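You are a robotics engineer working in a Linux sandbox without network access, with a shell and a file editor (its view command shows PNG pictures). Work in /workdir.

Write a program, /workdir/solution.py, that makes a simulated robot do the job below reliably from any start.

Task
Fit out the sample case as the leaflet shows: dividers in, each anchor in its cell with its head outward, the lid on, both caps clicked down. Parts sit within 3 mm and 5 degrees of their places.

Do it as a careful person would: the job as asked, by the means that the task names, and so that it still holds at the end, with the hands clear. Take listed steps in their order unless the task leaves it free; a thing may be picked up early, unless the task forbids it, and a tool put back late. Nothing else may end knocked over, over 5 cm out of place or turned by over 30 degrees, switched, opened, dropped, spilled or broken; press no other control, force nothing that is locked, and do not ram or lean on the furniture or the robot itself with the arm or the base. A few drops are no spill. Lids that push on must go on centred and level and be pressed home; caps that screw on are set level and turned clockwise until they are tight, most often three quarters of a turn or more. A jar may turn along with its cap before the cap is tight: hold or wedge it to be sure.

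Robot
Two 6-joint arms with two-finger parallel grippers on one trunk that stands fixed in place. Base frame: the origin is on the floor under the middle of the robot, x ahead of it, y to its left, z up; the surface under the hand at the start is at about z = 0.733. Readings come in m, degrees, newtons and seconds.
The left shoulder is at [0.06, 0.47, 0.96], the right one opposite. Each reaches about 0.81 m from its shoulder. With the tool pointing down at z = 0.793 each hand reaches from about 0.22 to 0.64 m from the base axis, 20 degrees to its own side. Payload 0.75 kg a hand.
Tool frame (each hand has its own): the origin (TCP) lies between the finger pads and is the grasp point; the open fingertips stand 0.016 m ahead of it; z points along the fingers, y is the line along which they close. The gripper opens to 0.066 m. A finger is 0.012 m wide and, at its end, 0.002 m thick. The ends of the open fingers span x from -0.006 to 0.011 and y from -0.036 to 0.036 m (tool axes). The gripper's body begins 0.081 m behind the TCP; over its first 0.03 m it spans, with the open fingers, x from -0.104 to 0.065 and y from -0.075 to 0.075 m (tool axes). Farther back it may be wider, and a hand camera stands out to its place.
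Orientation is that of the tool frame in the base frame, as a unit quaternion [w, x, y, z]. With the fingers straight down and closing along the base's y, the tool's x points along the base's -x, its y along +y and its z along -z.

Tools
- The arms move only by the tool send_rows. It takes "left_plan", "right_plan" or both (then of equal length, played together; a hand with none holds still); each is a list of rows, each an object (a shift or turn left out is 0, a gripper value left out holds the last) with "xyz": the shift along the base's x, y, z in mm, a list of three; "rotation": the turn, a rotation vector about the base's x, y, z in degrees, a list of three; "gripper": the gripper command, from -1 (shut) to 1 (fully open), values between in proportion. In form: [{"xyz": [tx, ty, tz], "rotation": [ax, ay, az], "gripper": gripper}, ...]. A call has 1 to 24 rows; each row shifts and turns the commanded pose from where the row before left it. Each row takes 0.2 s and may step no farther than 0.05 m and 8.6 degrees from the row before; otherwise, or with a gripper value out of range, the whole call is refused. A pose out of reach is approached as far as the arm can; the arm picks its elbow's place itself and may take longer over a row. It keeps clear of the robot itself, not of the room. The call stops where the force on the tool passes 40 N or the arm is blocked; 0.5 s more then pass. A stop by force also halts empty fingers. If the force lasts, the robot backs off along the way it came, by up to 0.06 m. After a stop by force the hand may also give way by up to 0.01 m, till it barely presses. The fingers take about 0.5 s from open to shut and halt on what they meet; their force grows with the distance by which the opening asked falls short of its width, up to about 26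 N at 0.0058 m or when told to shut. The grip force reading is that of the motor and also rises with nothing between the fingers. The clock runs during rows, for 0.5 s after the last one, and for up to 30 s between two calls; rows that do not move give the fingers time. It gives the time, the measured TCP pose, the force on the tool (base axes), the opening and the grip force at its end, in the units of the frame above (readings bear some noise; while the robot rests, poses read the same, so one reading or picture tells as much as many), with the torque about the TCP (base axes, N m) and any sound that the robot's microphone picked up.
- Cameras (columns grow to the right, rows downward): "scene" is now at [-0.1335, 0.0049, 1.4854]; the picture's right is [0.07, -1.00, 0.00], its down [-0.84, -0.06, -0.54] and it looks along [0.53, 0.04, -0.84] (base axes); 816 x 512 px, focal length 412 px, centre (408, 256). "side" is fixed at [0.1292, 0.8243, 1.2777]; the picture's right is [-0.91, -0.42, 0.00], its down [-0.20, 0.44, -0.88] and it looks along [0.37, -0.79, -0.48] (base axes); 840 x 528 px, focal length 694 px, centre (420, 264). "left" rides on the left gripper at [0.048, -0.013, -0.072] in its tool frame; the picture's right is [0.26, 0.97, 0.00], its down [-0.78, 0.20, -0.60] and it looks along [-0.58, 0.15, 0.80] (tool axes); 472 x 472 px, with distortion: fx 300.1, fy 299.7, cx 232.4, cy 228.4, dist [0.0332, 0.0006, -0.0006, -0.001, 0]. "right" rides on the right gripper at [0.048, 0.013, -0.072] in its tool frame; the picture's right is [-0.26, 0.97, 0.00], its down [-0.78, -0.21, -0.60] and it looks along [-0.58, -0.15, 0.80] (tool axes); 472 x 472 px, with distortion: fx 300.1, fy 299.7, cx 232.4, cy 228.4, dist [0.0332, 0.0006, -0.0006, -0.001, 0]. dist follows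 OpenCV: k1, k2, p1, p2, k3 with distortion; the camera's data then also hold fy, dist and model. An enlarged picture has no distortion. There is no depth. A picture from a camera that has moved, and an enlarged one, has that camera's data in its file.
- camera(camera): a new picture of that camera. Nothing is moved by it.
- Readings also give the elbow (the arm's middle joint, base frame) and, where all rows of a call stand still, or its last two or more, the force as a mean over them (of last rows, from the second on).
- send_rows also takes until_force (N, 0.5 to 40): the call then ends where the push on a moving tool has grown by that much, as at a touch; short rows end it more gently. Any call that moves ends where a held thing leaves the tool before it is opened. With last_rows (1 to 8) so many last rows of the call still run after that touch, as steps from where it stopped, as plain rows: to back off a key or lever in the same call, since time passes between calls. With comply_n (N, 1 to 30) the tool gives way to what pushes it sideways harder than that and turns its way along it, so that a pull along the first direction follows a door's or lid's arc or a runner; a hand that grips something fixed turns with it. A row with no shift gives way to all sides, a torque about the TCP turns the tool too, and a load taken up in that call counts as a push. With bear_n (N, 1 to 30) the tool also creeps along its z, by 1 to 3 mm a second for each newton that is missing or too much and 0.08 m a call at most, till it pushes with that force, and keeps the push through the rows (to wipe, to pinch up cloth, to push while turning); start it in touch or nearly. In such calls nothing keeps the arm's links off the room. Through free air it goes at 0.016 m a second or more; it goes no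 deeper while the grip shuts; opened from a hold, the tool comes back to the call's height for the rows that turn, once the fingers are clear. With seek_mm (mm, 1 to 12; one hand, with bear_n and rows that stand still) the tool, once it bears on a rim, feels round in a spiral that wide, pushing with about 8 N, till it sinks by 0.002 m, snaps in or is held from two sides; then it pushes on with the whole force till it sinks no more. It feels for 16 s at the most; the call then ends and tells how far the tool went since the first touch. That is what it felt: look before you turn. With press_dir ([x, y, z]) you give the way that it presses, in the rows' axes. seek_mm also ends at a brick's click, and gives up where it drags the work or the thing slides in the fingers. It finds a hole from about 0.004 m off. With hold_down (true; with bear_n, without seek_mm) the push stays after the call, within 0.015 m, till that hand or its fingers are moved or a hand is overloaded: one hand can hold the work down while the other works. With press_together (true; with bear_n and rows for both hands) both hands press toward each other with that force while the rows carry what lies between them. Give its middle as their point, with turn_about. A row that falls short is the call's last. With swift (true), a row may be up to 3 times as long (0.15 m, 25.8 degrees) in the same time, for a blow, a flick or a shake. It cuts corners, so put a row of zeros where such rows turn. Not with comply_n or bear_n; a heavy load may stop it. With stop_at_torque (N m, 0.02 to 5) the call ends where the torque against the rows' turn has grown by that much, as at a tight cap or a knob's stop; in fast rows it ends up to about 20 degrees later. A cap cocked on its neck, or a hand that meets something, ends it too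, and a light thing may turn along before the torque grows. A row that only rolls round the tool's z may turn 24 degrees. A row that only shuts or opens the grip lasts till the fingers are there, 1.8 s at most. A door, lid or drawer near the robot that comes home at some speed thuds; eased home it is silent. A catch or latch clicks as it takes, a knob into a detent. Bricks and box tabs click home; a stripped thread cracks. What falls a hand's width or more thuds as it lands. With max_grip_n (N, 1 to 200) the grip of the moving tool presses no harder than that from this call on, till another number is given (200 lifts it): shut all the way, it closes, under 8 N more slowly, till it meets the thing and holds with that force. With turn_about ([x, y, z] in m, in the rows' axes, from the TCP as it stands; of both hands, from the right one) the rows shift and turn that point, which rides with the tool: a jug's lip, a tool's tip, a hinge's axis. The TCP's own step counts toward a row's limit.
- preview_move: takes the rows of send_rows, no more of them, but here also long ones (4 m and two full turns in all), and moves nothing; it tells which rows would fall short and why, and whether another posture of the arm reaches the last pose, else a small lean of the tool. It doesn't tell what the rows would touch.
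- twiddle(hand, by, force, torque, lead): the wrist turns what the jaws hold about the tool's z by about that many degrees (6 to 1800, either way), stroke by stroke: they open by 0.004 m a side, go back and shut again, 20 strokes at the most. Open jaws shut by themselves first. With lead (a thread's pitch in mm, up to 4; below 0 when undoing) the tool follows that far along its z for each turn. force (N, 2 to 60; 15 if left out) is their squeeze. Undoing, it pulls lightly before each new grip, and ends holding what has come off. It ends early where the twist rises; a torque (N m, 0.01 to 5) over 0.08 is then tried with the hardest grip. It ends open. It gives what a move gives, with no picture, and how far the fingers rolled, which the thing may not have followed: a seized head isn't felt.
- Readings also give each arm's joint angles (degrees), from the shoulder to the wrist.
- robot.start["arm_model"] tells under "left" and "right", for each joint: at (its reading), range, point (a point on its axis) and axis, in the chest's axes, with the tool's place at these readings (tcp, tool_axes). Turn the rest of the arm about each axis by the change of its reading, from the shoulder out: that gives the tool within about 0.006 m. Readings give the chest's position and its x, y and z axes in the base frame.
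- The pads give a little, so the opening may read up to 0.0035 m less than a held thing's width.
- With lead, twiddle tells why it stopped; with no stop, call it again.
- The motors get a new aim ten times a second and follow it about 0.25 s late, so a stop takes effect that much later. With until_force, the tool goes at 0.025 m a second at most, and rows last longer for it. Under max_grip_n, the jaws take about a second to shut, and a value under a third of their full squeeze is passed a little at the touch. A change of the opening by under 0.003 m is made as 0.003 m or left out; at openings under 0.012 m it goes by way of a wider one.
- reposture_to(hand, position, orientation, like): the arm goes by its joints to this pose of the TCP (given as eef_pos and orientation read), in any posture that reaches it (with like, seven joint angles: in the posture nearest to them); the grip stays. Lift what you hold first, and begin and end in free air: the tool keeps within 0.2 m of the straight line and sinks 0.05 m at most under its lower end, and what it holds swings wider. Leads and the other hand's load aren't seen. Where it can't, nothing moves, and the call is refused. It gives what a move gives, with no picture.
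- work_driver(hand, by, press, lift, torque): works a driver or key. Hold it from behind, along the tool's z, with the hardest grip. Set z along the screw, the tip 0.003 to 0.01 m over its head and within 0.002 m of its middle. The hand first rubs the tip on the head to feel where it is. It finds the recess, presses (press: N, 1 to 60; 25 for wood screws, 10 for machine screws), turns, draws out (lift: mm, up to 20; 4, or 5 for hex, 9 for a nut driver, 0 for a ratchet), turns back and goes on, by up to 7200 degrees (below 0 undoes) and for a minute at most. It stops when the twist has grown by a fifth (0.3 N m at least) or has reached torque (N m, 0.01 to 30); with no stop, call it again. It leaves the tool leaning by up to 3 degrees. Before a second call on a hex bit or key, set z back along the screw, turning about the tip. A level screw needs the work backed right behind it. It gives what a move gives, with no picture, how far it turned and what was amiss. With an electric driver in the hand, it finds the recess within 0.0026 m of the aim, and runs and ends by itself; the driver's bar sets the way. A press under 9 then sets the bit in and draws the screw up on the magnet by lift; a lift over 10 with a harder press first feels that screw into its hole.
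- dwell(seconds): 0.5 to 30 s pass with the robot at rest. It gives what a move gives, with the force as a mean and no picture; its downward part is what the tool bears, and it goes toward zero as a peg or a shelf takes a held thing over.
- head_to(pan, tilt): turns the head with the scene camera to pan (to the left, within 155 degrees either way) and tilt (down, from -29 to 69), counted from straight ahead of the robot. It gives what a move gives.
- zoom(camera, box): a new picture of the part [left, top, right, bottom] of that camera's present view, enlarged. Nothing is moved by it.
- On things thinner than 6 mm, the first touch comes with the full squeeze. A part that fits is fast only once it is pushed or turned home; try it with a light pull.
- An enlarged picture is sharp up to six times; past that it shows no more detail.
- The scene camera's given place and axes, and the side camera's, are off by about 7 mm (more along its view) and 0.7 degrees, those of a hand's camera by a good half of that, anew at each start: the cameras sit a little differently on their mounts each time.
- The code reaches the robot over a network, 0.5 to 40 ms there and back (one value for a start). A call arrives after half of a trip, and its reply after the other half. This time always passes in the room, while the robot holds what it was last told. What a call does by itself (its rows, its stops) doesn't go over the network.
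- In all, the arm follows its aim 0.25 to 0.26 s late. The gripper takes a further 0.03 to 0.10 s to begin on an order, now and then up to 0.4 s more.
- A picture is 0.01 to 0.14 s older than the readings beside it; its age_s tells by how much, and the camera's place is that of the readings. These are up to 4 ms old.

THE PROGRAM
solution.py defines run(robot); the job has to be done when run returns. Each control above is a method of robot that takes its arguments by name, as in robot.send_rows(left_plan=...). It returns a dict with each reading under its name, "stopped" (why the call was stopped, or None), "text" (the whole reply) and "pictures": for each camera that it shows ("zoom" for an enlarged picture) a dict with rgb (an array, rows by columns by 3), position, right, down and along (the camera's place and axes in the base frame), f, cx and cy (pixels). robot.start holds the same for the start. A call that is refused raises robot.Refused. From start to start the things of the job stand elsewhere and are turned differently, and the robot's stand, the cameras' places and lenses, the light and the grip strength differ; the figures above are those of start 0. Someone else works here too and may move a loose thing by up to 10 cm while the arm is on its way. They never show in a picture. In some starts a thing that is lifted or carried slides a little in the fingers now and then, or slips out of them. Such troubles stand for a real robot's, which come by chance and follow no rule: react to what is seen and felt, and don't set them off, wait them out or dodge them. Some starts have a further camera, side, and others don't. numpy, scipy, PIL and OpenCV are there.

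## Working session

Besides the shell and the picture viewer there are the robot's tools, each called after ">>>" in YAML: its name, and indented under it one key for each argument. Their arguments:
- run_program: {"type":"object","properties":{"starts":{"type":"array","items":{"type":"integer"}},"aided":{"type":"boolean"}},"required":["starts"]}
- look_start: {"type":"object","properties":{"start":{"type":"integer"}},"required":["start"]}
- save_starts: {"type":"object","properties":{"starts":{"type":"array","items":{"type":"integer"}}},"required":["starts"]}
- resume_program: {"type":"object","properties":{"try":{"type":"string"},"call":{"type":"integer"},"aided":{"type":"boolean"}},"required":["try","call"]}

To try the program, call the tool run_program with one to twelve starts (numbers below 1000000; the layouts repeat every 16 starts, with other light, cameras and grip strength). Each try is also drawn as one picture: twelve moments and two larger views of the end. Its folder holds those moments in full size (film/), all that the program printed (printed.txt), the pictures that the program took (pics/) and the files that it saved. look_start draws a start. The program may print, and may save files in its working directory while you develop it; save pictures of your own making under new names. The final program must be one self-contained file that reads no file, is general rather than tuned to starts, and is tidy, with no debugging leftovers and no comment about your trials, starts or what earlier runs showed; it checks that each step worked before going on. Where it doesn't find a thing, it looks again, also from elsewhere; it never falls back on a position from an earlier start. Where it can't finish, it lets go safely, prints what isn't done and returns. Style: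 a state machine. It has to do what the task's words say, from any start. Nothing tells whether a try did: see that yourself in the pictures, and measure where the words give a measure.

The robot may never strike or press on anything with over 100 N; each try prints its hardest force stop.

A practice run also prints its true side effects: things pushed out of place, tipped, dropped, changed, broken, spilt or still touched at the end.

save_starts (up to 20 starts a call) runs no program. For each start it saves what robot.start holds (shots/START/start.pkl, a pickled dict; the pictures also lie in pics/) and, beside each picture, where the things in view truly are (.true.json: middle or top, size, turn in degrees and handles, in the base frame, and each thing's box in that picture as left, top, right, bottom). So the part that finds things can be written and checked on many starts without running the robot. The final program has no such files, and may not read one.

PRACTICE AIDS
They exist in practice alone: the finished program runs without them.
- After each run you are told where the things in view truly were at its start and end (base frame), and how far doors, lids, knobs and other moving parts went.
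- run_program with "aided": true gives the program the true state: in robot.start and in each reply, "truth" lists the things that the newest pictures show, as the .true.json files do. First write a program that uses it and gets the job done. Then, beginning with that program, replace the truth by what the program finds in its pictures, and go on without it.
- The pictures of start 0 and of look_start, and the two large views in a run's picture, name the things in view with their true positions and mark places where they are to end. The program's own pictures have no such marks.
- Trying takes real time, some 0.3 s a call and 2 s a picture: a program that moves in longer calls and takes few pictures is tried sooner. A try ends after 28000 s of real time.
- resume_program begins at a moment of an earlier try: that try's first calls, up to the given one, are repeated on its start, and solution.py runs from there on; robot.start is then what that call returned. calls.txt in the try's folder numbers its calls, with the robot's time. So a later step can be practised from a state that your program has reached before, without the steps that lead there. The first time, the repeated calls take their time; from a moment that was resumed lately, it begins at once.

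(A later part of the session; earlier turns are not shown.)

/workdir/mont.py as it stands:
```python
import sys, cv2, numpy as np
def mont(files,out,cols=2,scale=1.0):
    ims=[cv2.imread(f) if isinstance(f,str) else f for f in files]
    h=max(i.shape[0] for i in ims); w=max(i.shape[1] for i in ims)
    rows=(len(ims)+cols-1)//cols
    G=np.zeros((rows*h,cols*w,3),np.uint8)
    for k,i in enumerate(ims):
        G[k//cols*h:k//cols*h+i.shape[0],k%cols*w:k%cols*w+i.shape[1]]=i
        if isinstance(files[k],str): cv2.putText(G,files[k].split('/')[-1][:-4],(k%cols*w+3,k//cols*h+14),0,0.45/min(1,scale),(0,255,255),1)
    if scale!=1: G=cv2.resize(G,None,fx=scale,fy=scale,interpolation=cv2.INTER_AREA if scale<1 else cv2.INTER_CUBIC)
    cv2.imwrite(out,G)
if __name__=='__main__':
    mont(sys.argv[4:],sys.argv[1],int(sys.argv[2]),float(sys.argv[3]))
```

```bash
cd /workdir && cat src/70_parts.py
```

```text
# ---------------------------------------------------------------------------------------------- parts

HALF_TURN = turn(z=np.pi)
QUARTER_TURNS = [turn(z=k * np.pi / 2) for k in range(4)]
SLIDES = [spread(x=-5), spread(x=5)]
CELL_LEANS = (0, -9, 9, -17, 17, -24, 24, -32)  # degrees by which a hand may lean along a cell
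ANY_COLOUR = range(WOOD, PAPER)

Grasp = collections.namedtuple("Grasp", "pose width gap cost")
Grasp.__doc__ = "The hand's pose in a part's frame, the part's width there, the opening to come with, and a handicap."


def pinch(point, yaw, lean=0, depth=3.0):
    """The hand's pose with its fingertips a little past a point, leaning about the line along which it closes.

    The angles are in degrees.
    """
    return shift(*point) @ downward(yaw * DEG, lean * DEG) @ shift(z=depth) @ inverse(PINCH)


def perches_on(heights, half_length):
    """The steps that lift each end of a part by one of the heights."""
    return [spread(z=(a + b) / 2, ry=(a - b) / (2 * half_length) / DEG) for a in heights for b in heights]


def slips_by(depths, swing):
    """The steps by which a part may slide along, sink by one of the depths and turn by up to swing degrees."""
    ways = itertools.product((0, -11, 11), depths, range(-swing, swing + 1, 8))
    return [spread(x=x, z=-depth, ry=angle) for x, depth, angle in sorted(ways, key=norm)[1:]]


class Part(Body):
    """A thing on the table. Its pose counts only while it is found, and so is the thing that it lies in.

    pattern, height and turns tell how to search an overview for it, lies how it may rest on a spot found so,
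    and proof what share of its outline has to show there.
    seats are the poses in the case in which it is where it belongs; entry is the height over a seat at which it
    begins to go in, drop the height from which it may fall into it, and slack how far the fingers open for that.
    play is how far a look may correct its pose, and twist how far it may correct its roll between the fingers.
    strays are the ways in which it may have shifted unseen, perches those in which it may have stuck over its seat,
    and slips those in which it may have moved in a hand.
    """

    pattern, height, turns, lies, proof = None, 0, 36, [np.eye(4)], 0.5
    seats, symmetries, entry, drop, slack = [], [np.eye(4)], 0, 0, 14
    play, twist, strays, perches, slips = spread(0.5, 0.5, rz=0.5), spread(), SLIDES, [], []

    def __init__(self, name, shape):
        super().__init__(name, shape)
        self.found = False
        self.bounds = Shape([(UNKNOWN, box(*zip(shape.low, shape.high)))]).wireframe(15)

    def known(self):
        return all(frame.found for frame in self.lineage() if isinstance(frame, Part))

    def middle(self):
        return apply(self.world(), (self.shape.low + self.shape.high) / 2)

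    def corners(self, margin=0.0):
        return apply(self.world(), box(*zip(self.shape.low - margin, self.shape.high + margin)))

    def ends(self):
        """The points of the part that must be right when it goes into its seat."""
        return np.array([[self.shape.low[0], 0, 0], [self.shape.high[0], 0, 0]])

    def miss(self, seat):
        """How far the ends of a part that lies in the case are from their places in a seat."""
        return min((apply(self.pose, self.ends()) - apply(seat @ symmetry, self.ends())
                    for symmetry in self.symmetries), key=norm)

    def in_case(self):
        return isinstance(self.parent, Case) and self.found

    def sits_in(self, seat):
        return self.in_case() and np.abs(self.miss(seat)).max() < 2.6

    def seated(self):
        return any(self.sits_in(seat) for seat in self.seats)

    def stance(self):
        """The frame in which its grasps are given."""
        return self.world()

    def grasps(self, final):
        """The ways to take it: for putting it into its seat if final, else for setting it down elsewhere."""
        return []

    def suits(self, hand, leeway=0):
        """Whether a hand that grips it in that pose can put it into its seat, with some degrees of leeway."""
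        return True

    def hand_at(self, grasp):
        return self.stance() @ grasp.pose

    def hand_for(self, target, hand, final):
        """Where a hand that holds the part has to go so that the part comes to a target."""
        return target @ inverse(self.world()) @ hand


class Leaflet(Part):
    pattern = [(ANY_COLOUR, [patch(222, 40)])]
    lies = [turn(z=k * np.pi / 2) @ shift(x=-40) for k in (-1, 1)]


class Case(Part):
    pattern, height, lies = [((FELT,), [patch(CASE_X - 14, CASE_Y - 14)])], 21, QUARTER_TURNS

    def grasps(self, final):
        spots = [((x, k * (CASE_Y - WALL / 2)), 0) for x in (-80, -50, -20, 20, 50, 80) for k in (-1, 1)]
        spots += [((k * (CASE_X - WALL / 2), y), 90) for y in (-66, -38, 38, 66) for k in (-1, 1)]
        return [Grasp(pinch((*point, RIM - depth), yaw + flip, lean), WALL, gap, abs(lean) / 100 + cost)
                for point, yaw in spots for flip in (0, 180) for lean in (0, -12, 12, -25, 25, -38)
                for depth, gap, cost in ((15, 26, 0), (5, 18, 1.5))]

    @staticmethod
    def viewpoints():
        """The poses of an open hand in which its camera looks into all the cells."""
        return [Grasp(side @ shift(55 - 5.5 * lean, 0, 290) @ downward(0, lean * DEG), 0, FULL_GAP, abs(lean) / 100)
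                for side in (np.eye(4), HALF_TURN) for lean in (0, 10, -10, -20)]

    @staticmethod
    def distances(points):
        """How far points of the case's frame lie outside its outline, seen from above."""
        sizes = np.abs(points[..., :2])
        return np.minimum(*[np.linalg.norm(np.maximum(sizes - half, 0), axis=-1)
                            for half in ([CASE_X, CASE_Y], [LID_X, 12])])


class Rack(Part):
    pattern = [((RED,), [patch(CROSS_HALF, 9, y=-52)]), ((WHITE,), [patch(LONG_HALF, 48, y=13)])]
    height, lies = 22, QUARTER_TURNS


class Divider(Part):
    symmetries, entry = [np.eye(4), HALF_TURN], RIM - FLOOR
    height, proof, slips = DIVIDER_HEIGHT / 2, 0.7, slips_by((0, 8, 16), 40)

    def __init__(self, rack, slot):
        self.cross = slot == 0
        if self.cross:
            super().__init__("cross divider", divider_shape(RED, CROSS_HALF, GROOVES, True))
            self.seats = [shift(z=FLOOR) @ turn(z=np.pi / 2)]
        else:
            super().__init__(f"long divider {slot}", divider_shape(WHITE, LONG_HALF, (0.0,), False))
            self.seats = [shift(y=y, z=FLOOR) for y in GROOVES]
        self.pose, self.parent, self.found = shift(y=RACK_PITCH * (slot - 2), z=RACK_FLOOR), rack, True
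        self.pattern = [(self.shape.colours[:1], [patch(self.shape.high[0], 6)])]
        self.perches = perches_on((0, 8, 16, 24, 30), self.shape.high[0])

    @property
    def play(self):
        return Part.play if self.parent is None else spread(0.5, 0.1, rx=0.3, rz=0.05)

    def grasps(self, final):
        return [Grasp(pinch((x, 0, DIVIDER_HEIGHT - depth), yaw, lean), 3, 17,
                      cost + abs(lean) / 60 + abs(x) / 100 + (abs(x) > 50))
                for x in ((0, -36, 36) if self.cross else (-20, 20, -40, 40, -65, 65))
                for yaw in (0, 180) for lean in (0, -10, 10, -20, 20, -30)
                for depth, cost in ((11, 0), (7, 0.6), (4, 1.4))]


class Anchor(Part):
    height, turns, proof = 10, 24, 0.6
    entry, slack, slips = RIM - FLOOR, 3.2, slips_by([0], 24)
    drop = 11.0  # any deeper in a cell, upright fingers have no room to open
    perches = [spread(y=y, z=z, ry=k * z) for y in (-4, 4) for z, k in ((0, 0), (10, -1), (10, 1))]

    # The rolls, in degrees, in which it is sought. It is set aside with the first and seated with the last:
    # a hook that lies flat would roll away at the least jolt, so it gets its heavy side turned down.
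    ROLLS = {"eye": (0, -60, 60, 0), "hook": (-55, 0, -180, -125, -90)}

    FLAT = 30  # the roll from one flat of the washer's rim, on which it can rest, to the next
    HEAD = box(range(24, 49), range(-13, 14), [0])  # the points at which the kinds differ

    def __init__(self, metal, head):
        super().__init__(f"{METAL_NAME[metal]} {head} anchor", anchor_shape(metal, head))
        self.metal, self.pattern = metal, [((metal,), [patch(46, 4.5)])]
        self.round, self.lopsided, rolls = head not in self.ROLLS, head == "hook", self.ROLLS.get(head, [0])
        self.play, self.twist = spread(0.5, 0.5, rx=0 if self.round else 1, rz=0.5), spread(rx=4 * self.lopsided)
        self.strays = SLIDES + [spread(y=y, rx=0 if self.round else -5 * y) for y in (-5, 5)]
        self.washer = WASHER_AT[head]
        self.waist = min(0, self.washer - 21)  # where it is best taken
        self.lies = [side @ lying_anchor(head, roll)
                     for roll in dict.fromkeys(rolls) for side in (np.eye(4), HALF_TURN)]
        outward = turn(z=np.pi * (CELL_X[metal] < 0))
        self.seats = [shift(CELL_X[metal], CELL_Y[head], FLOOR) @ outward @ lying_anchor(head, rolls[-1])]

    def sits_in(self, seat):
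        return self.in_case() and np.all(np.abs(self.miss(seat)) < [9, 13, 5])

    def off_centre(self):
        """How far it lies from the middle of its cell: toward its head, and across the case."""
        return self.miss(self.seats[0]).mean(axis=0)[:2] * [np.sign(CELL_X[self.metal]), 1]

    def stance(self):
        return self.world() @ turn(x=-roll_of(self.world()))

    def to_roll(self, target):
        """By how many degrees it is to be rolled on its way to a target, so that it lands there without rolling."""
        angle = 0 if self.round else wrap(roll_of(target) - roll_of(self.world())) / DEG
        return angle if self.lopsided else self.FLAT * round(angle / self.FLAT)

    def tilt_at(self, target, hand):
        """How far a hand that grips it in that pose will be tilted about its axis when it is at a target."""
        grasp = inverse(self.world()) @ hand
        return wrap(roll_of(target) - np.arctan2(-grasp[1, 2], -grasp[2, 2]))

    def suits(self, hand, leeway=0):
        return not self.lopsided or abs(self.tilt_at(self.seats[0], hand)) < (9 + leeway) * DEG

    def grasps(self, final):
        """The hand may be tilted about the anchor's axis: to get at it, or to roll it on the way.

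        A hook is best taken so that the fingers don't hide its bow from the hand's camera.
        """
        to_roll = self.to_roll((self.seats if final else self.lies)[0])
        if not final:
            tilts = (-45, *range(-40, 41, 10), 45) if self.round else range(-45, 46, 5)
            ways = (0, -20, self.washer - 16 - self.waist), range(-54, 37, 6), tilts
        elif self.round:
            ways = [0], CELL_LEANS, (0, -self.FLAT, self.FLAT)
        else:
            ways = [0], CELL_LEANS, [np.clip(-to_roll, -37, 37)] if abs(to_roll) < 41 else []
        return [Grasp(turn(x=tilt * DEG) @ pinch((self.waist + x, 0, 0), yaw, lean, 3.5 - abs(tilt) / 30),
                      2 * SLEEVE_RADIUS, 30 - abs(tilt) / 4,
                      abs(lean) / 100 + max(abs(tilt), abs(tilt + to_roll)) / 30 + abs(x) / 60
                      + self.lopsided * yaw / 500)
                for yaw, x, lean, tilt in itertools.product((0, 180), *ways)]

    @staticmethod
    def touches(x, gap):
        """The ways to set the fingertips, that far apart, astride its sleeve."""
        height = np.sqrt(SLEEVE_RADIUS ** 2 - gap ** 2 / 4)
        return [Grasp(pinch((x, 0, height + 5 * np.sin(abs(lean) * DEG)), yaw, lean, 0), 0, gap, abs(lean) / 40)
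                for yaw in (0, 180) for lean in CELL_LEANS]

    def hand_for(self, target, hand, final):
        """The anchor is rolled on from its target as far as it takes to spare the hand a needless or a great tilt.

        A round one has to come down on a flat. A hook will roll back by itself, so it is shifted as well.
        """
        tilt, limit = self.tilt_at(target, hand), 0 if final or self.round else 30 * DEG
        roll = np.clip(tilt, -limit, limit) - tilt
        if self.round and not final:
            roll = self.FLAT * DEG * round(roll / DEG / self.FLAT)
        way = np.cross(target[:3, 0], UP) * np.clip(roll * self.lies[0][2, 3], -2, 2) * self.lopsided
        return shift(*way) @ target @ turn(x=roll) @ inverse(self.world()) @ hand


class Lid(Part):
    pattern = [((RED,), [patch(LID_X, 2, y=k * (LID_Y - 4)) for k in (-1, 1)]
                + [patch(2, LID_Y, x=k * (LID_X - 4)) for k in (-1, 1)])]
    height, turns = 3, 90
    pane = Shape([(UNKNOWN, box((0.5 - LID_X, LID_X - 0.5), (0.5 - LID_Y, LID_Y - 0.5), (0.5, LID_PANE - 0.1)))])
    seats, symmetries, entry, drop, slack = [shift(z=RIM)], [np.eye(4), HALF_TURN], PIN_TOP - RIM, 3, 18
    perches, slips = perches_on((0, PIN_TOP - RIM), PIN_X), slips_by((0, 7), 16)

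    def grasps(self, final):
        ways = [(90, 2 * HANDLE_X, 32, 0), (0, 2 * HANDLE_Y, FULL_GAP, 1)]
        return [Grasp(pinch((0, 0, HANDLE_TOP - 9), yaw + flip, lean), width, gap, cost + abs(lean) / 60)
                for yaw, width, gap, cost in ways for flip in (0, 180) for lean in range(-48, 37, 6)]


class Cap(Part):
    pattern, height, turns = [((BLACK,), [lathe([(0, 8)], 2)])], 10, 1
    seats = [shift(x=k * PIN_X, z=RIM + LID_PANE) for k in (-1, 1)]
    symmetries, entry = [turn(z=yaw * DEG) for yaw in range(0, 360, 30)], PIN_TOP - RIM - LID_PANE
    drop, play, perches = 5, spread(0.5, 0.5), [spread(z=z) for z in (0, 5, 10)]

    def ends(self):
        return np.array([[0, 0, 0], [0, 0, 10]])

    def sits_in(self, seat):
        return self.in_case() and np.all(np.abs(self.miss(seat)) < [3.5, 3.5, 9])

    def grasps(self, final):
        return [Grasp(pinch((0, 0, 10), yaw, lean), 2 * CAP_RADIUS, 36, abs(lean) / 50)
                for yaw in range(0, 360, 15) for lean in ((0, -12, 12, -24) if final else range(-55, 41, 5))]

    def touches(self):
        """The ways to put the fingertips on top of it."""
        return [Grasp(pinch((0, 0, CAP_HEIGHT), yaw, lean, depth=0), 0, 0, abs(lean) / 15)
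                for yaw in range(0, 360, 15) for lean in (0, -10, 10, -20, 20)]
```

```bash
cd /workdir && grep -nE "RACK_|DIVIDER_HEIGHT" src/20_models.py; sed -n '/^def rack_shape/,/^def /p;/^def divider_shape/,/^def /p;/^def palm_shape/,$p' src/20_models.py; cat src/80_bench.py
```

```text
8:CROSS_HALF, LONG_HALF, DIVIDER_HEIGHT = 91.0, 112.0, 29.0
10:RACK_PITCH, RACK_FLOOR = 26.0, 9.0
121:    top, middle = DIVIDER_HEIGHT, DIVIDER_HEIGHT / 2
132:    pieces = [(RACK, box((-75, 75), (-64, 64), (0, RACK_FLOOR)))]
133:    stops = [-66] + [RACK_PITCH * i for i in range(-2, 3)] + [66]
135:        pieces.append((RACK, box((x - 10, x + 10), (a + 2, b - 2), (RACK_FLOOR, RACK_FLOOR + 9))))
def divider_shape(colour, half, slots, slots_up):
    """A divider along x, with the middle of its lower edge at the origin."""
    top, middle = DIVIDER_HEIGHT, DIVIDER_HEIGHT / 2
    outlines = [[(-half, middle), (-half, 1.5), (1.5 - half, 0), (half - 1.5, 0), (half, 1.5), (half, middle)]]
    stops = (-half - 1.9,) + slots + (half + 1.9,)
    for a, b in zip(stops, stops[1:]):
        a, b = a + 1.9, b - 1.9
        outlines.append([(a, middle), (a, top - 2.5), (a + 1.5, top), (b - 1.5, top), (b, top - 2.5), (b, middle)])
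    return Shape([(colour, plate([(x, z if slots_up else top - z) for x, z in outline])) for outline in outlines])


def rack_shape():
def rack_shape():
    """The rack's slots run along x; the cross divider's slot lies at its -y end."""
    pieces = [(RACK, box((-75, 75), (-64, 64), (0, RACK_FLOOR)))]
    stops = [-66] + [RACK_PITCH * i for i in range(-2, 3)] + [66]
    for x, (a, b) in itertools.product((-60, 60), zip(stops, stops[1:])):
        pieces.append((RACK, box((x - 10, x + 10), (a + 2, b - 2), (RACK_FLOOR, RACK_FLOOR + 9))))
    return Shape(pieces)


def lid_shape():
def palm_shape():
    return Shape([(UNKNOWN, box((-22, 22), (-78, 78), (-95, -66))),
                  (UNKNOWN, box((-38, 38), (-30, 30), (-225, -90))),
                  (UNKNOWN, box((-118, -30), (-24, 24), (-132, -86))),
                  (UNKNOWN, box((22, 66), (-24, 24), (-115, -69)))])


def forearm_shape():
    """From the wrist, at the origin, along x to the elbow."""
    return Shape([(UNKNOWN, box((-30, 320), (-40, 40), (-35, 35)))])


def platform_shape():
    """The plate on which the arms stand, in the base frame."""
    return Shape([(UNKNOWN, box((-60, 178), (-640, 640), (790, 830)))])


def leaflet_shape():
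    """The board leans toward +x. Only its lower part is seen against the table."""
    return Shape([(colour, apply(turn(y=32 * DEG), box((0, 4), (-212, 212), heights)))
                  for colour, heights in ((PAPER, (0, 110)), (UNKNOWN, (110, 304)))])


# ---------------------------------------------------------------------------------------------- bench

TILES = [box((x, x + 390), (y, y + 440), (0, 40)) for x in (150, 500) for y in (-640, -220, 200)]
HAND_PLAY = spread(2, 2, 2, 0.6, 0.6, 0.6)
GRIP_PLAY = spread(3, 0.4, 3, 1, 4, 0.5)
SEEN = 0.5  # the share of its outline by which a thing counts as seen


class Bench:
    """Knows where the things on the table are, and keeps that up to date by looking."""

    def __init__(self, link, arms):
        self.link, self.arms = link, arms
        self.leaflet, self.case = Leaflet("leaflet", leaflet_shape()), Case("case", case_shape())
        self.rack, self.lid = Rack("rack", rack_shape()), Lid("lid", lid_shape())
        self.dividers = [Divider(self.rack, slot) for slot in range(5)]
        self.anchors = [Anchor(metal, head) for metal in CELL_X for head in CELL_Y]
        self.caps = [Cap(f"{which} cap", cap_shape()) for which in ("first", "second")]
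        self.kit = [*self.dividers, *self.anchors, self.lid, *self.caps]
        self.parts = [self.leaflet, self.case, self.rack, *self.kit]
        self.table, self.levelled, self.label_seen = None, False, False
        self.link.act("head_to", pan=0, tilt=52)
        picture = self.link.picture("scene")
        self.camera = Camera("scene", picture, raised(given_pose(picture), -USUAL_TABLE_HEIGHT))
        self.platform = Body("platform", platform_shape(), inverse(given_pose(picture)), self.camera)
        View(self.camera, picture)

    def found(self):
        return [part for part in self.parts if part.known()]

    def scenery(self):
        return [part for part in self.found() if all(part is not arm.held for arm in self.arms)]

    def group(self, part):
        """A part and what lies in it."""
        return [other for other in self.parts if other is part or other.found and other.parent is part]

    def free_seats(self, part):
        others = [other for other in self.kit if type(other) is type(part) and other is not part]
        return [seat for seat in part.seats if not any(other.sits_in(seat) for other in others)]

    def bodies(self):
        floor = [Body("floor", Beyond(self.table))] * self.levelled
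        return self.found() + floor + [self.platform] + [body for arm in self.arms for body in arm.bodies]

    def close_up(self, points):
        return View(self.camera, self.link.picture("scene", self.camera.box_around(points)))

    def case_views(self, arms):
        """Close-ups of the case by the head's camera and by those of parked arms."""
        views = [self.close_up(self.case.corners(35))]
        self.follow(self.case, views[0])
        for arm in arms:
            arm.update()
            view = arm.view(apply(self.case.world(), box((-135, 135), (-100, 100), (0, 70))))
            if self.locate_hand(arm, view, 600) or self.locate_hand(arm, view, 600, lost=True):
                views.append(view)
        return views

    # Finding things

    def survey(self):
        """Looks over the whole table with the head's camera."""
        overview = Overview([self.close_up(tile) for tile in TILES], self.table)
        self.confirm([part for part in self.scenery() if part.parent is None], overview.views)
        if not self.case.found:
            self.find(self.case, overview)
        if self.case.found and all(arm.calibrated for arm in self.arms):
            if not self.lid.found:
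                self.find_fallen_lid(overview)
            self.inspect()
        self.find_missing(overview)

    def confirm(self, parts, views):
        """Forgets the things that should be in sight and are not."""
        fits = [Fit(views, self.group(part), self.bodies(), {part: part.play * 4}, 4) for part in parts]
        for part, fit in zip(parts, fits):
            if len(fit.misfits()) > 20 and fit.share() < SEEN:
                fit.undo()
                part.found = False

    def inspect(self, closely=False):
        """Looks into the case from three sides: at its label, at what should be there, and for what has gone missing.

        Only when a hand looks in closely are things forgotten that don't show.
        """
        views = self.case_views(self.arms)
        hands = {view.camera.parent: HAND_PLAY for view in views[1:]}
        Fit(views, self.scenery(), self.bodies(), {self.case: self.case.play, **hands}, 3)
        if not any(anchor.seated() for anchor in self.anchors):
            self.read_label(views)
        for part in self.kit:
            if part.in_case():
                fit = self.refit_in_case(part, views)
                part.found = not closely or len(fit.misfits()) < 20 or fit.share() > SEEN
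        for part in self.kit:
            if not part.found:
                self.find_in_case(part, views)

    def read_label(self, views):
        """Turns the case's frame, if need be, so that the label is on its -y wall."""
        votes = 0
        for side, view in itertools.product((-1, 1), views):
            spots = apply(self.case.world(), box(range(-50, 51, 4), [side * CASE_Y], (12, 15, 22, 25)))
            local = apply(inverse(view.camera.world()), spots)
            pixels = view.pixels(local)
            seen = view.contains(pixels, 2) & (np.abs(view.cast(pixels, self.bodies())[0] - local[:, 2]) < 1)
            facing = side * unit((inverse(self.case.world()) @ view.camera.world())[:3, 3] - [0, side * CASE_Y, 0])[1]
            if seen.sum() > 30 and facing > 0.2:
                red = view.tints(view.sample(pixels[None, seen]))[0, :, :2].sum(axis=1) > 0.5
                votes += side * facing * np.clip(red.mean() / 0.25 - 1, -1, 2)
        self.label_seen = self.label_seen or abs(votes) > 0.1
        if votes > 0.1:
            for part in self.parts:
                if part.parent is self.case:
                    part.pose = HALF_TURN @ part.pose
            self.case.pose = self.case.pose @ HALF_TURN

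    def find_in_case(self, part, views):
        results = [(0.6, part.pose, part.parent, False)]
        for seat in self.free_seats(part):
            part.pose, part.parent, part.found = seat, self.case, True
            fit = self.refit_in_case(part, views)
            results.append((fit.share() * (fit.matches() > 25), part.pose, self.case, True))
        _, part.pose, part.parent, part.found = max(results, key=first)

    def refit_in_case(self, part, views):
        """Fits a part in the case. It is taken to rest at its seat's height unless it shows to be stuck higher."""
        last, was_seated = part.pose, part.seated()
        if not was_seated:
            part.pose = min(part.seats, key=lambda seat: norm(part.miss(seat)))
        fit = self.refit(part, part, views, part.play * 6, [], part.strays)
        resting, part.pose = part.pose, last
        perched = self.refit(part, part, views, spread(3, 3, 4, 3, 3, 2), [], part.perches if fit.share() < 0.6 else [])
        if not part.seated() and perched.share() > max(SEEN, fit.share() + 0.1):
            return perched
        part.pose = resting if was_seated or fit.share() > SEEN / 2 else last
        return fit

    def find_missing(self, overview):
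        for part in (self.case, self.rack, self.lid, self.leaflet):
            if not part.found:
                self.find(part, overview)
        if not self.levelled:
            self.level(overview)
        racked = [divider for divider in self.dividers if divider.parent is self.rack and self.rack.found]
        for divider in racked:
            divider.found = True
        self.confirm(racked, overview.views)
        for metal in CELL_X:
            self.find_anchors([a for a in self.anchors if a.metal == metal and not a.found], overview)
        for part in self.caps + self.dividers:
            if not part.found:
                self.find(part, overview)

    def level(self, overview):
        """Corrects the head camera's height and tilt so that the big things lie flat on the table."""
        free = {part: spread(20, 20, rz=2) if part.parent is None else spread(2, 0.3) for part in self.found()}
        for reach in (6, 3):
            Fit(overview.views, [part for part in self.found() if part is not self.leaflet], self.bodies(),
                {**free, self.camera: spread(3, 3, 15, 1, 1, 1)}, reach)
        overview.layers.clear()
        self.table = overview.table = overview.find_table()
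        self.levelled = True

    def try_poses(self, part, poses, views):
        """Fits a missing part from some poses. Gives the best share of its outline seen, and that pose.

        Only a little of the outline is excused for being hidden, or any straight edge could pass for the part.
        """
        targets, free = self.group(part), {part: spread(8, 8, rz=6)}
        if not self.levelled:
            free[self.camera] = spread(0, 0, 15)
        reaches, results = (25, 12, 4) if part.shape.high[1] > 50 else (12, 4), []
        for pose in poses:
            part.place(pose)
            fits = [Fit(views, targets, self.bodies() + targets, free, reach) for reach in reaches]
            pose, sight, eye = part.pose, part.middle() - self.camera.pose[:3, 3], self.camera.pose[2, 3]
            whole = sum(Outline(view, body, targets, 1).count for view in views for body in targets)
            share = min(fits[-1].share(), fits[-1].matches() / (0.7 * whole + 1))
            fits[0].undo()
            parallax = sight[:2] / sight[2] * (eye - self.camera.pose[2, 3])
            results.append((share, shift(*parallax) @ pose))
        return max(results, key=first)

    def try_along(self, anchor, pose, views):
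        """Fits a missing anchor from a pose, and from farther along its axis if only its sides have fitted."""
        best = self.try_poses(anchor, [pose], views)
        if 0.45 < best[0] < 0.85:
            poses = [shift(*pose[:2, 0] * x) @ best[1] for x in (-9, 9)]
            best = max(best, self.try_poses(anchor, poses, views), key=first)
        return best

    def find(self, part, overview):
        """Seeks a part by its own colours, and then as anything that covers as much of the table."""
        plan = [apply(inverse(part.world()), member.corners()) * [1, 1, 0] for member in self.group(part)]
        spots = (spot for pattern in (part.pattern, [(ANY_COLOUR, plan)])
                 for spot, _ in overview.search(pattern, part.height, self.bodies(), 3, part.turns))
        best = part.proof, part.pose, part.parent, False
        for spot in spots:
            share, pose = self.try_poses(part, [spot @ lie for lie in part.lies], overview.views)
            if part is self.rack:
                share, pose = self.try_poses(part, [pose @ shift(y=k * RACK_PITCH) for k in (-1, 0, 1)], overview.views)
            best = max(best, (share, pose, None, True), key=first)
            if share > 0.7:
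                break
        _, part.pose, part.parent, part.found = best
        self.label_seen &= part is not self.case or any(anchor.seated() for anchor in self.anchors)

    def find_fallen_lid(self, overview):
        """Seeks the lid off the table's plane: on top of other things, or leaning on them."""
        lid, results = self.lid, [(0.6, self.lid.pose, self.lid.parent, False)]
        for spot, _ in overview.search(lid.pattern, RIM, [], 3, lid.turns):
            lid.place(raised(spot, RIM))
            for reach in (25, 25, 12, 4):
                fit = Fit(overview.views, [lid], self.bodies() + [lid], {lid: spread(20, 20, 20, 5, 5, 6)}, reach)
            if fit.matches() > 100 and lid.pose[2, 3] > 6:
                apart = Case.distances(apply(inverse(self.case.world()) @ lid.pose, lid.bounds)).min()
                lid.place(lid.pose, None if apart else self.case)
                results.append((fit.share(), lid.pose, lid.parent, True))
        _, lid.pose, lid.parent, lid.found = max(results, key=first)

    def find_anchors(self, anchors, overview):
        """Finds anchors of one metal, and tells them apart by their heads."""
        if not anchors:
            return
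        spots = overview.search(anchors[0].pattern, Anchor.height, self.bodies(), len(anchors) + 3, Anchor.turns)
        scores, poses = np.zeros((len(spots), len(anchors))), {}
        for row, (spot, _) in enumerate(spots):
            view = overview.views[0]
            if view.camera is self.camera:
                view = self.close_up(apply(spot, patch(60, 20)))
            for column, anchor in enumerate(anchors):
                likenesses = [self.likeness(anchor, spot @ lie, view) for lie in anchor.lies]
                scores[row, column], poses[row, column] = max(likenesses, key=first)
        for row, column in zip(*linear_sum_assignment(-scores)):
            anchor = anchors[column]
            anchor.pose, anchor.found = poses[row, column], scores[row, column] > anchor.proof - 0.1

    def likeness(self, anchor, pose, view):
        """Fits a missing anchor from a pose. Gives how well its outline and its head suit the view, and its pose."""
        share, anchor.pose = self.try_along(anchor, pose, [view])
        mismatch = view.mismatch(anchor, apply(anchor.stance(), Anchor.HEAD), self.bodies())
        return (share > anchor.proof) * (share - mismatch), anchor.pose

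    # Looking from a hand

    def locate_hand(self, arm, view, depth=200, lost=False):
        """Fits a hand's pose to what its camera sees at about that depth. Tells whether it fitted."""
        doubt, predicted = arm.calibration.doubt(arm.drive.joints()) + lost * np.diag(3 * HAND_PLAY) ** 2, arm.hand.pose
        deviations = np.repeat([np.sqrt(np.trace(doubt[k:k + 3, k:k + 3]) / 3) for k in (0, 3)], 3)
        reach = min(25.0, 2.5 * (deviations[0] + depth * deviations[3]))
        guesses = np.random.default_rng(0).multivariate_normal(np.zeros(6), 2 * doubt, 24 if deviations[0] > 4 else 0)
        results = []
        for guess in [np.zeros(6), *guesses]:
            arm.hand.pose = moved(predicted, guess)
            for distance in (reach, 8) if reach > 8 else (reach,):
                fit = Fit([view], self.scenery(), self.bodies(), {arm.hand: deviations}, distance)
            results.append((fit.share(), arm.hand.pose))
            if fit.share() > 0.7:
                break
        share, pose = max(results, key=first)
        arm.hand.pose = pose if share > 0.4 else predicted
        return share > 0.4

    def refit(self, part, frame, views, play, guesses, far_guesses=()):
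        """Fits a part by moving a frame, from where that is and from guesses around it. Gives the best fit."""
        start, results = frame.pose, []
        for guess, enough in [(g, 0.93) for g in (spread(), *guesses)] + [(g, 0.7) for g in far_guesses]:
            if results and max(results, key=first)[0] > enough:
                break
            frame.pose = start
            frame.nudge(guess)
            for reach in (5, 3):
                fit = Fit(views, [part], self.bodies(), {frame: play}, reach)
            results.append((fit.share() - 0.01 * bool(results), frame.pose, fit))
        _, frame.pose, fit = max(results, key=first)
        return fit

    def refit_in_hand(self, arm, views):
        """Fits a held part. It is taken not to have slipped or rolled unless that clearly shows."""
        part = arm.held
        best = self.refit(part, arm.grip, views, GRIP_PLAY, SLIDES)
        doubts = [(arm.grip, PINCH, GRIP_PLAY, part.slips)] * (best.share() < 0.7)
        doubts += [(part, part.pose, part.twist * 3, [part.twist * k for k in (-5, 5, -10, 10)])] * any(part.twist)
        for frame, start, play, guesses in doubts:
            last, frame.pose = frame.pose, start
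            fit = self.refit(part, frame, views, play, guesses)
            if fit.share() > best.share() + 0.08:
                best = fit
            else:
                frame.pose = last
        return best

    def identify(self, anchor, views):
        """Checks from close by that an anchor on the table is of the kind and lies the way round that is supposed."""
        pose, anchor.found = anchor.pose, False
        results = [(self.try_poses(anchor, [pose], views)[0] + 0.15, anchor, pose)]
        for other in self.anchors:
            if other.metal == anchor.metal and other.parent is None:
                with other.imagined_at(pose):
                    for lie in other.lies:
                        share, fitted = self.try_along(other, flat(pose) @ lie, views)
                        results.append((share, other, fitted))
        _, other, fitted = max(results, key=first)
        other.pose, other.found = fitted, True
        if other is not anchor or fitted[:3, 0] @ pose[:3, 0] < 0:
            raise Setback(f"the {anchor.name} has been mistaken")

    def follow(self, part, view):
        """Refits a thing that may have shifted a little on the table, in a view of the head's camera."""
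        before, results = part.pose, []
        for reach in (3, 12, 25):
            part.pose = before
            Fit([view], [part], self.bodies(), {part: spread(reach, reach, rz=reach / 3)}, reach)
            fit = Fit([view], [part], self.bodies(), {part: spread(1, 1, rz=0.3)}, 3)
            if len(fit.misfits()) < 20 or fit.share() > 0.72:
                return
            results.append((fit.share(), part.pose))
        share, part.pose = max(results, key=first)
        if share < SEEN:
            part.pose = before
            raise Setback(f"the {part.name} is not where it was")

    def look(self, arm, part=None):
        """Measures the hand, the part that it holds or is about to take, and what lies around them."""
        around = arm.hand.pose[:3, 3] if part is None else part.middle()
        at_case = part is not None and norm(around - self.case.middle()) < 170
        views = [arm.view()] + (self.case_views([other for other in self.arms if other is not arm]) if at_case else
                                [self.close_up(apply(shift(*around[:2], 30), patch(130, 200)))])
        free = {other: other.play for other in self.scenery()}
        free.update({view.camera.parent: HAND_PLAY for view in views if view.camera is not self.camera})
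        if not self.locate_hand(arm, views[0]) and part is None:
            raise Setback(f"the {arm.side} camera does not see what it should")
        if part is not None:
            if part is arm.held:
                fit = self.refit_in_hand(arm, views)
                free[arm.grip], free[part] = spread(1, 0.3, 1, 0.5, 1, 0.3), part.twist
            elif part.parent is self.case:
                fit = self.refit_in_case(part, views)
            else:
                fit = self.refit(part, part, views, part.play * 6, part.strays)
                if isinstance(part, Anchor) and 0.3 < fit.share() < 0.8:
                    self.identify(part, views)
            if fit.share() < 0.4:
                part.found = part.parent is not self.case
                raise Setback(f"the {part.name} is not where it was")
        fit = Fit(views, self.found(), self.bodies(), free, 3)
        for each in self.arms:
            if each.hand in free:
                each.seen_at(fit.covariance(each.hand) if fit.share(camera=each.camera) > 0.4 else None)
        return fit

    def search(self, arm):
        """Looks for missing things with the camera of a hand."""
        view = arm.view()
        self.locate_hand(arm, view)
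        overview = Overview([view])
        self.table = overview.table = overview.table | self.table
        self.find_missing(overview)
```

```bash
cd /workdir && awk '$1>395 && $1<560 {printf "%s %s %s; ", $1,$2,substr($4,1,1)}' runs/070_start341/calls.txt; echo; ls runs/070_start341/pics | grep png | sort -n | tail -150 | tr '\n' ' ' | sed 's/_zoom.png//g'
```

```text
396 539.7 z; 397 539.9 z; 398 543.0 s; 399 543.0 z; 400 543.0 z; 401 543.1 z; 402 547.5 s; 403 547.5 z; 404 547.6 z; 405 547.7 z; 406 550.1 s; 407 552.0 s; 408 552.0 z; 409 552.0 z; 410 552.2 z; 411 555.5 s; 412 559.9 s; 413 559.9 z; 414 559.9 z; 415 562.6 s; 416 564.0 s; 417 564.0 z; 418 564.0 z; 419 565.5 s; 420 568.2 s; 421 570.3 s; 422 575.9 s; 423 579.8 s; 424 579.8 z; 425 579.8 z; 426 579.8 z; 427 579.9 z; 428 579.9 z; 429 579.9 z; 430 580.5 z; 431 580.7 z; 432 581.2 z; 433 593.3 s; 434 598.7 s; 435 599.4 s; 436 599.4 z; 437 601.6 s; 438 604.3 s; 439 604.3 z; 440 606.6 s; 441 609.5 s; 442 609.5 z; 443 611.9 s; 444 617.2 s; 445 617.2 z; 446 619.4 s; 447 623.9 s; 448 624.0 z; 449 626.2 s; 450 631.2 s; 451 631.2 z; 452 637.6 s; 453 641.1 s; 454 642.5 s; 455 647.8 s; 456 648.5 s; 457 648.5 z; 458 650.7 s; 459 653.4 s; 460 653.4 z; 461 655.6 s; 462 658.5 s; 463 658.5 z; 464 660.8 s; 465 666.2 s; 466 666.2 z; 467 668.3 s; 468 672.9 s; 469 672.9 z; 470 675.0 s; 471 680.0 s; 472 680.0 z; 473 686.3 s; 474 689.8 s; 475 689.8 z; 476 689.9 z; 477 689.9 z; 478 689.9 z; 479 689.9 z; 480 690.0 z; 481 690.6 z; 482 690.8 z; 483 691.3 z; 484 704.2 s; 485 709.6 s; 486 710.3 s; 487 710.3 z; 488 712.5 s; 489 715.2 s; 490 715.3 z; 491 717.5 s; 492 720.5 s; 493 720.5 z; 494 722.8 s; 495 728.2 s; 496 728.2 z; 497 730.5 s; 498 735.0 s; 499 735.0 z; 500 737.3 s; 501 742.3 s; 502 742.3 z; 503 748.8 s; 504 752.3 s; 505 753.6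 s; 506 759.0 s; 507 759.7 s; 508 759.7 z; 509 761.9 s; 510 764.6 s; 511 764.6 z; 512 766.9 s; 513 769.8 s; 514 769.8 z; 515 772.1 s; 516 777.5 s; 517 777.5 z; 518 779.7 s; 519 784.2 s; 520 784.2 z; 521 786.4 s; 522 791.3 s; 523 791.3 z; 524 794.8 s; 525 797.5 s; 526 797.5 z; 527 797.5 z; 528 800.0 s; 529 805.4 s; 530 808.3 s; 531 808.3 z; 532 808.4 z; 533 808.4 z; 534 808.4 z; 535 808.4 z; 536 808.5 z; 537 809.2 z; 538 809.3 z; 539 809.9 z; 540 822.7 s; 541 828.0 s; 542 828.7 s; 543 828.8 z; 544 831.0 s; 545 833.7 s; 546 833.7 z; 547 836.0 s; 548 838.9 s; 549 838.9 z; 550 841.2 s; 551 846.6 s; 552 846.6 z; 553 848.8 s; 554 853.4 s; 555 853.4 z; 556 855.6 s; 557 860.6 s; 558 860.6 z; 559 867.2 s; 
378 381 382 387 388 393 394 395 397 398 399 401 402 403 405 406 407 409 410 411 416 417 418 420 421 422 424 425 426 428 429 430 433 434 435 437 438 439 441 442 443 446 447 448 451 452 453 456 457 460 461 468 469 470 471 472 473 474 475 476 480 483 486 490 493 496 503 506 509 512 515 518 522 523 524 525 526 527 528 529 530 534 537 540 544 547 550 556 560 563 566 569 572 575 576 581 582 583 584 585 586 587 588 589 593 596 599 602 606 609 615 618 621 625 628 631 635 636 639 640 641 642 643 644 645 646 647 652 655 658 661 664 667 673 677 680 683 686 689 693 694 697 698 699 700 701 702 703 704 705 
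```

```bash
cd /workdir && d=runs/070_start341/pics && ./py mont.py tmp/m.png 3 0.9 $d/460_zoom.png $d/468_zoom.png $d/575_zoom.png $d/576_zoom.png $d/635_zoom.png $d/636_zoom.png
```

```text
(no output)
```

View /workdir/tmp/m.png

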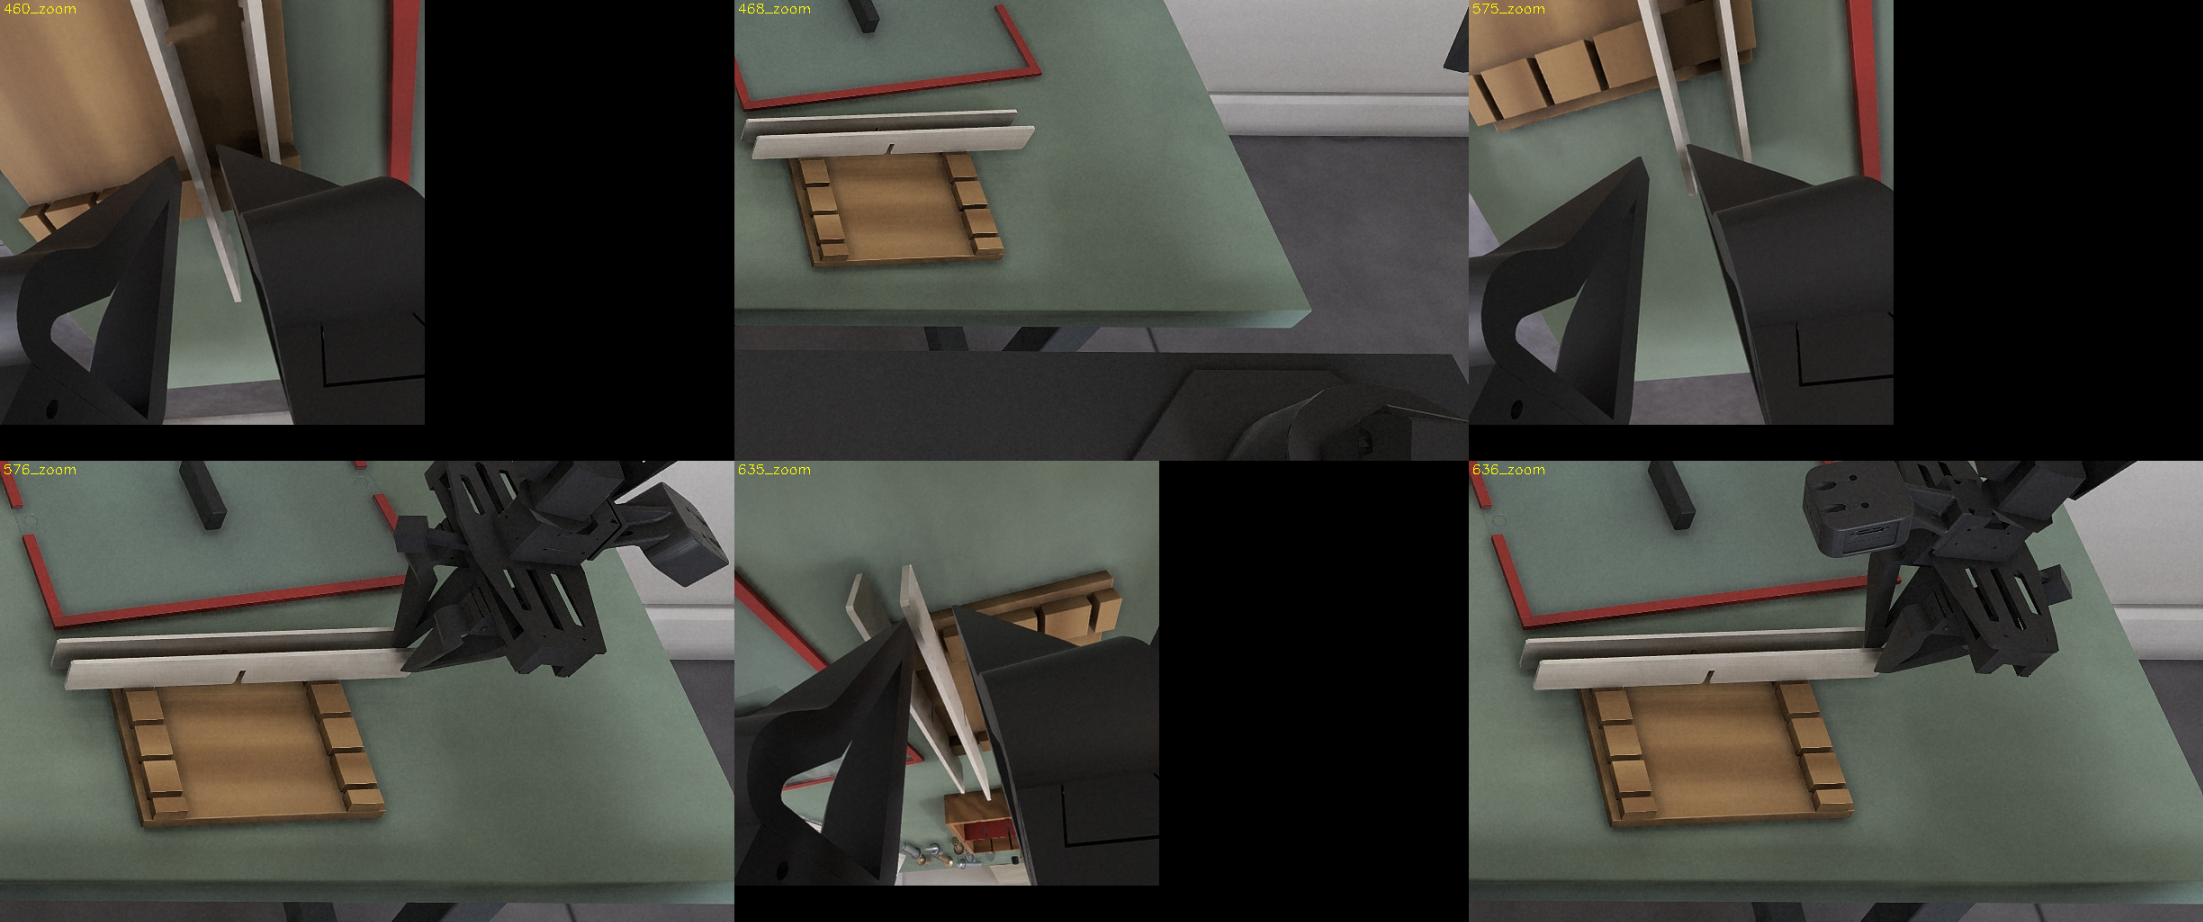

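```bash
cd /workdir && ls -d runs/0[3-9]*_start* | wc -l; for f in $(grep -lE "left the tool|slipped out" runs/*/printed.txt); do echo "== $f"; grep -nE -B4 "STOPPED.*left the tool|Setback.*slipped out" $f | cut -c1-140 | head -6; grep -E "SEAT |ASIDE|left the tool|slipped out" $f | grep -B1 -E "left the tool|slipped out" | head -2 | cut -c1-100; grep -E "Not done|fitted out" $f | cut -c1-80; done
```

```text
171
== runs/046_start140/printed.txt
70- 159 1689 look l gold stud anchor 0.98 0.95 0.91 0.98 0.90 0.91 dh [ 0.1 -0.7 -0.2 -0.   0.1  0. ]
71- 163 1695 look l gold stud anchor 0.97 0.94 0.90 0.96 0.86 0.71 dh [-0.   0.3  0.4  0.1  0.  -0.1]
72- 167 1701 look l gold stud anchor 0.97 0.95 0.91 0.97 1.00 0.70 dh [ 0.  -0.1  0.1  0.  -0.1  0. ]
73- 171 1706 look l gold stud anchor 0.95 0.94 0.91 0.93 0.93 0.90 dh [-0.2 -0.3 -0.2  0.1  0.   0.1]
74: 172 1710    STOPPED stopped in row 6 (left hand): the held thing left the tool; the commanded pose is now the measured one
--
 172 1710    STOPPED stopped in row 6 (left hand): the held thing left the tool; the commanded pose 
 172 1710 X setback the left arm stopped: stopped in row 6 (left hand): the held thing left the tool
== runs/047_start157/printed.txt
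273- 422  578   go [ 461. -335.   40.] miss [ 0.  -0.4  0.1 -0.2  0.2  0. ]
274- 424  578 look r long divider 3 0.96 0.90 0.00 0.98 1.00 0.00 dh [ 0.1  0.   0.5  0.  -0.1 -0. ]
275- 425  580   gap 0 -> 2.0 30.4
276- 426  582   go [ 462. -334.   66.] miss [ 0.7  0.6  0.8  0.2 -0.2  0.2]
277: 427  583    STOPPED stopped in row 5 (right hand): the held thing left the tool; the commanded pose is now the measured one
 402  551 SEAT long divider 3 right [ 0. -0.] roll -0
 427  583    STOPPED stopped in row 5 (right hand): the held thing left the tool; the commanded pose
Not done: long divider 3, long divider 4, gold eye anchor, gold hook anchor, gol
== runs/066_start307/printed.txt
662-1040 1496 look r lid 0.79 0.98 0.00 0.79 0.98 0.00 dh [-0.3 -0.   0.7  0.  -0.1  0.1]
663-1041 1498   gap 0 -> 11.6 29.0
664-1042 1500   go [ 627. -421.   49.] miss [-4.1 -0.7 -8.2 -0.1  0.9 -0.1]
665-1043 1502   go [ 623. -422.  129.] miss [-3.1  0.2 -8.2 -0.1  1.5  0.1]
666:1046 1517    STOPPED stopped in row 14 (right hand): the held thing left the tool; the commanded pose is now the measured one
1029 1468 SEAT lid right [24. -0.] roll -0
1046 1517    STOPPED stopped in row 14 (right hand): the held thing left the tool; the commanded pos
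Not done: lid, first cap, second cap.
== runs/070_start341/printed.txt
Setback: the right arm stopped: stopped in row 7 (right hand): the held thing left the tool; the com
Not done: long divider 3, long divider 4, gold eye anchor, gold hook anchor, gol
```

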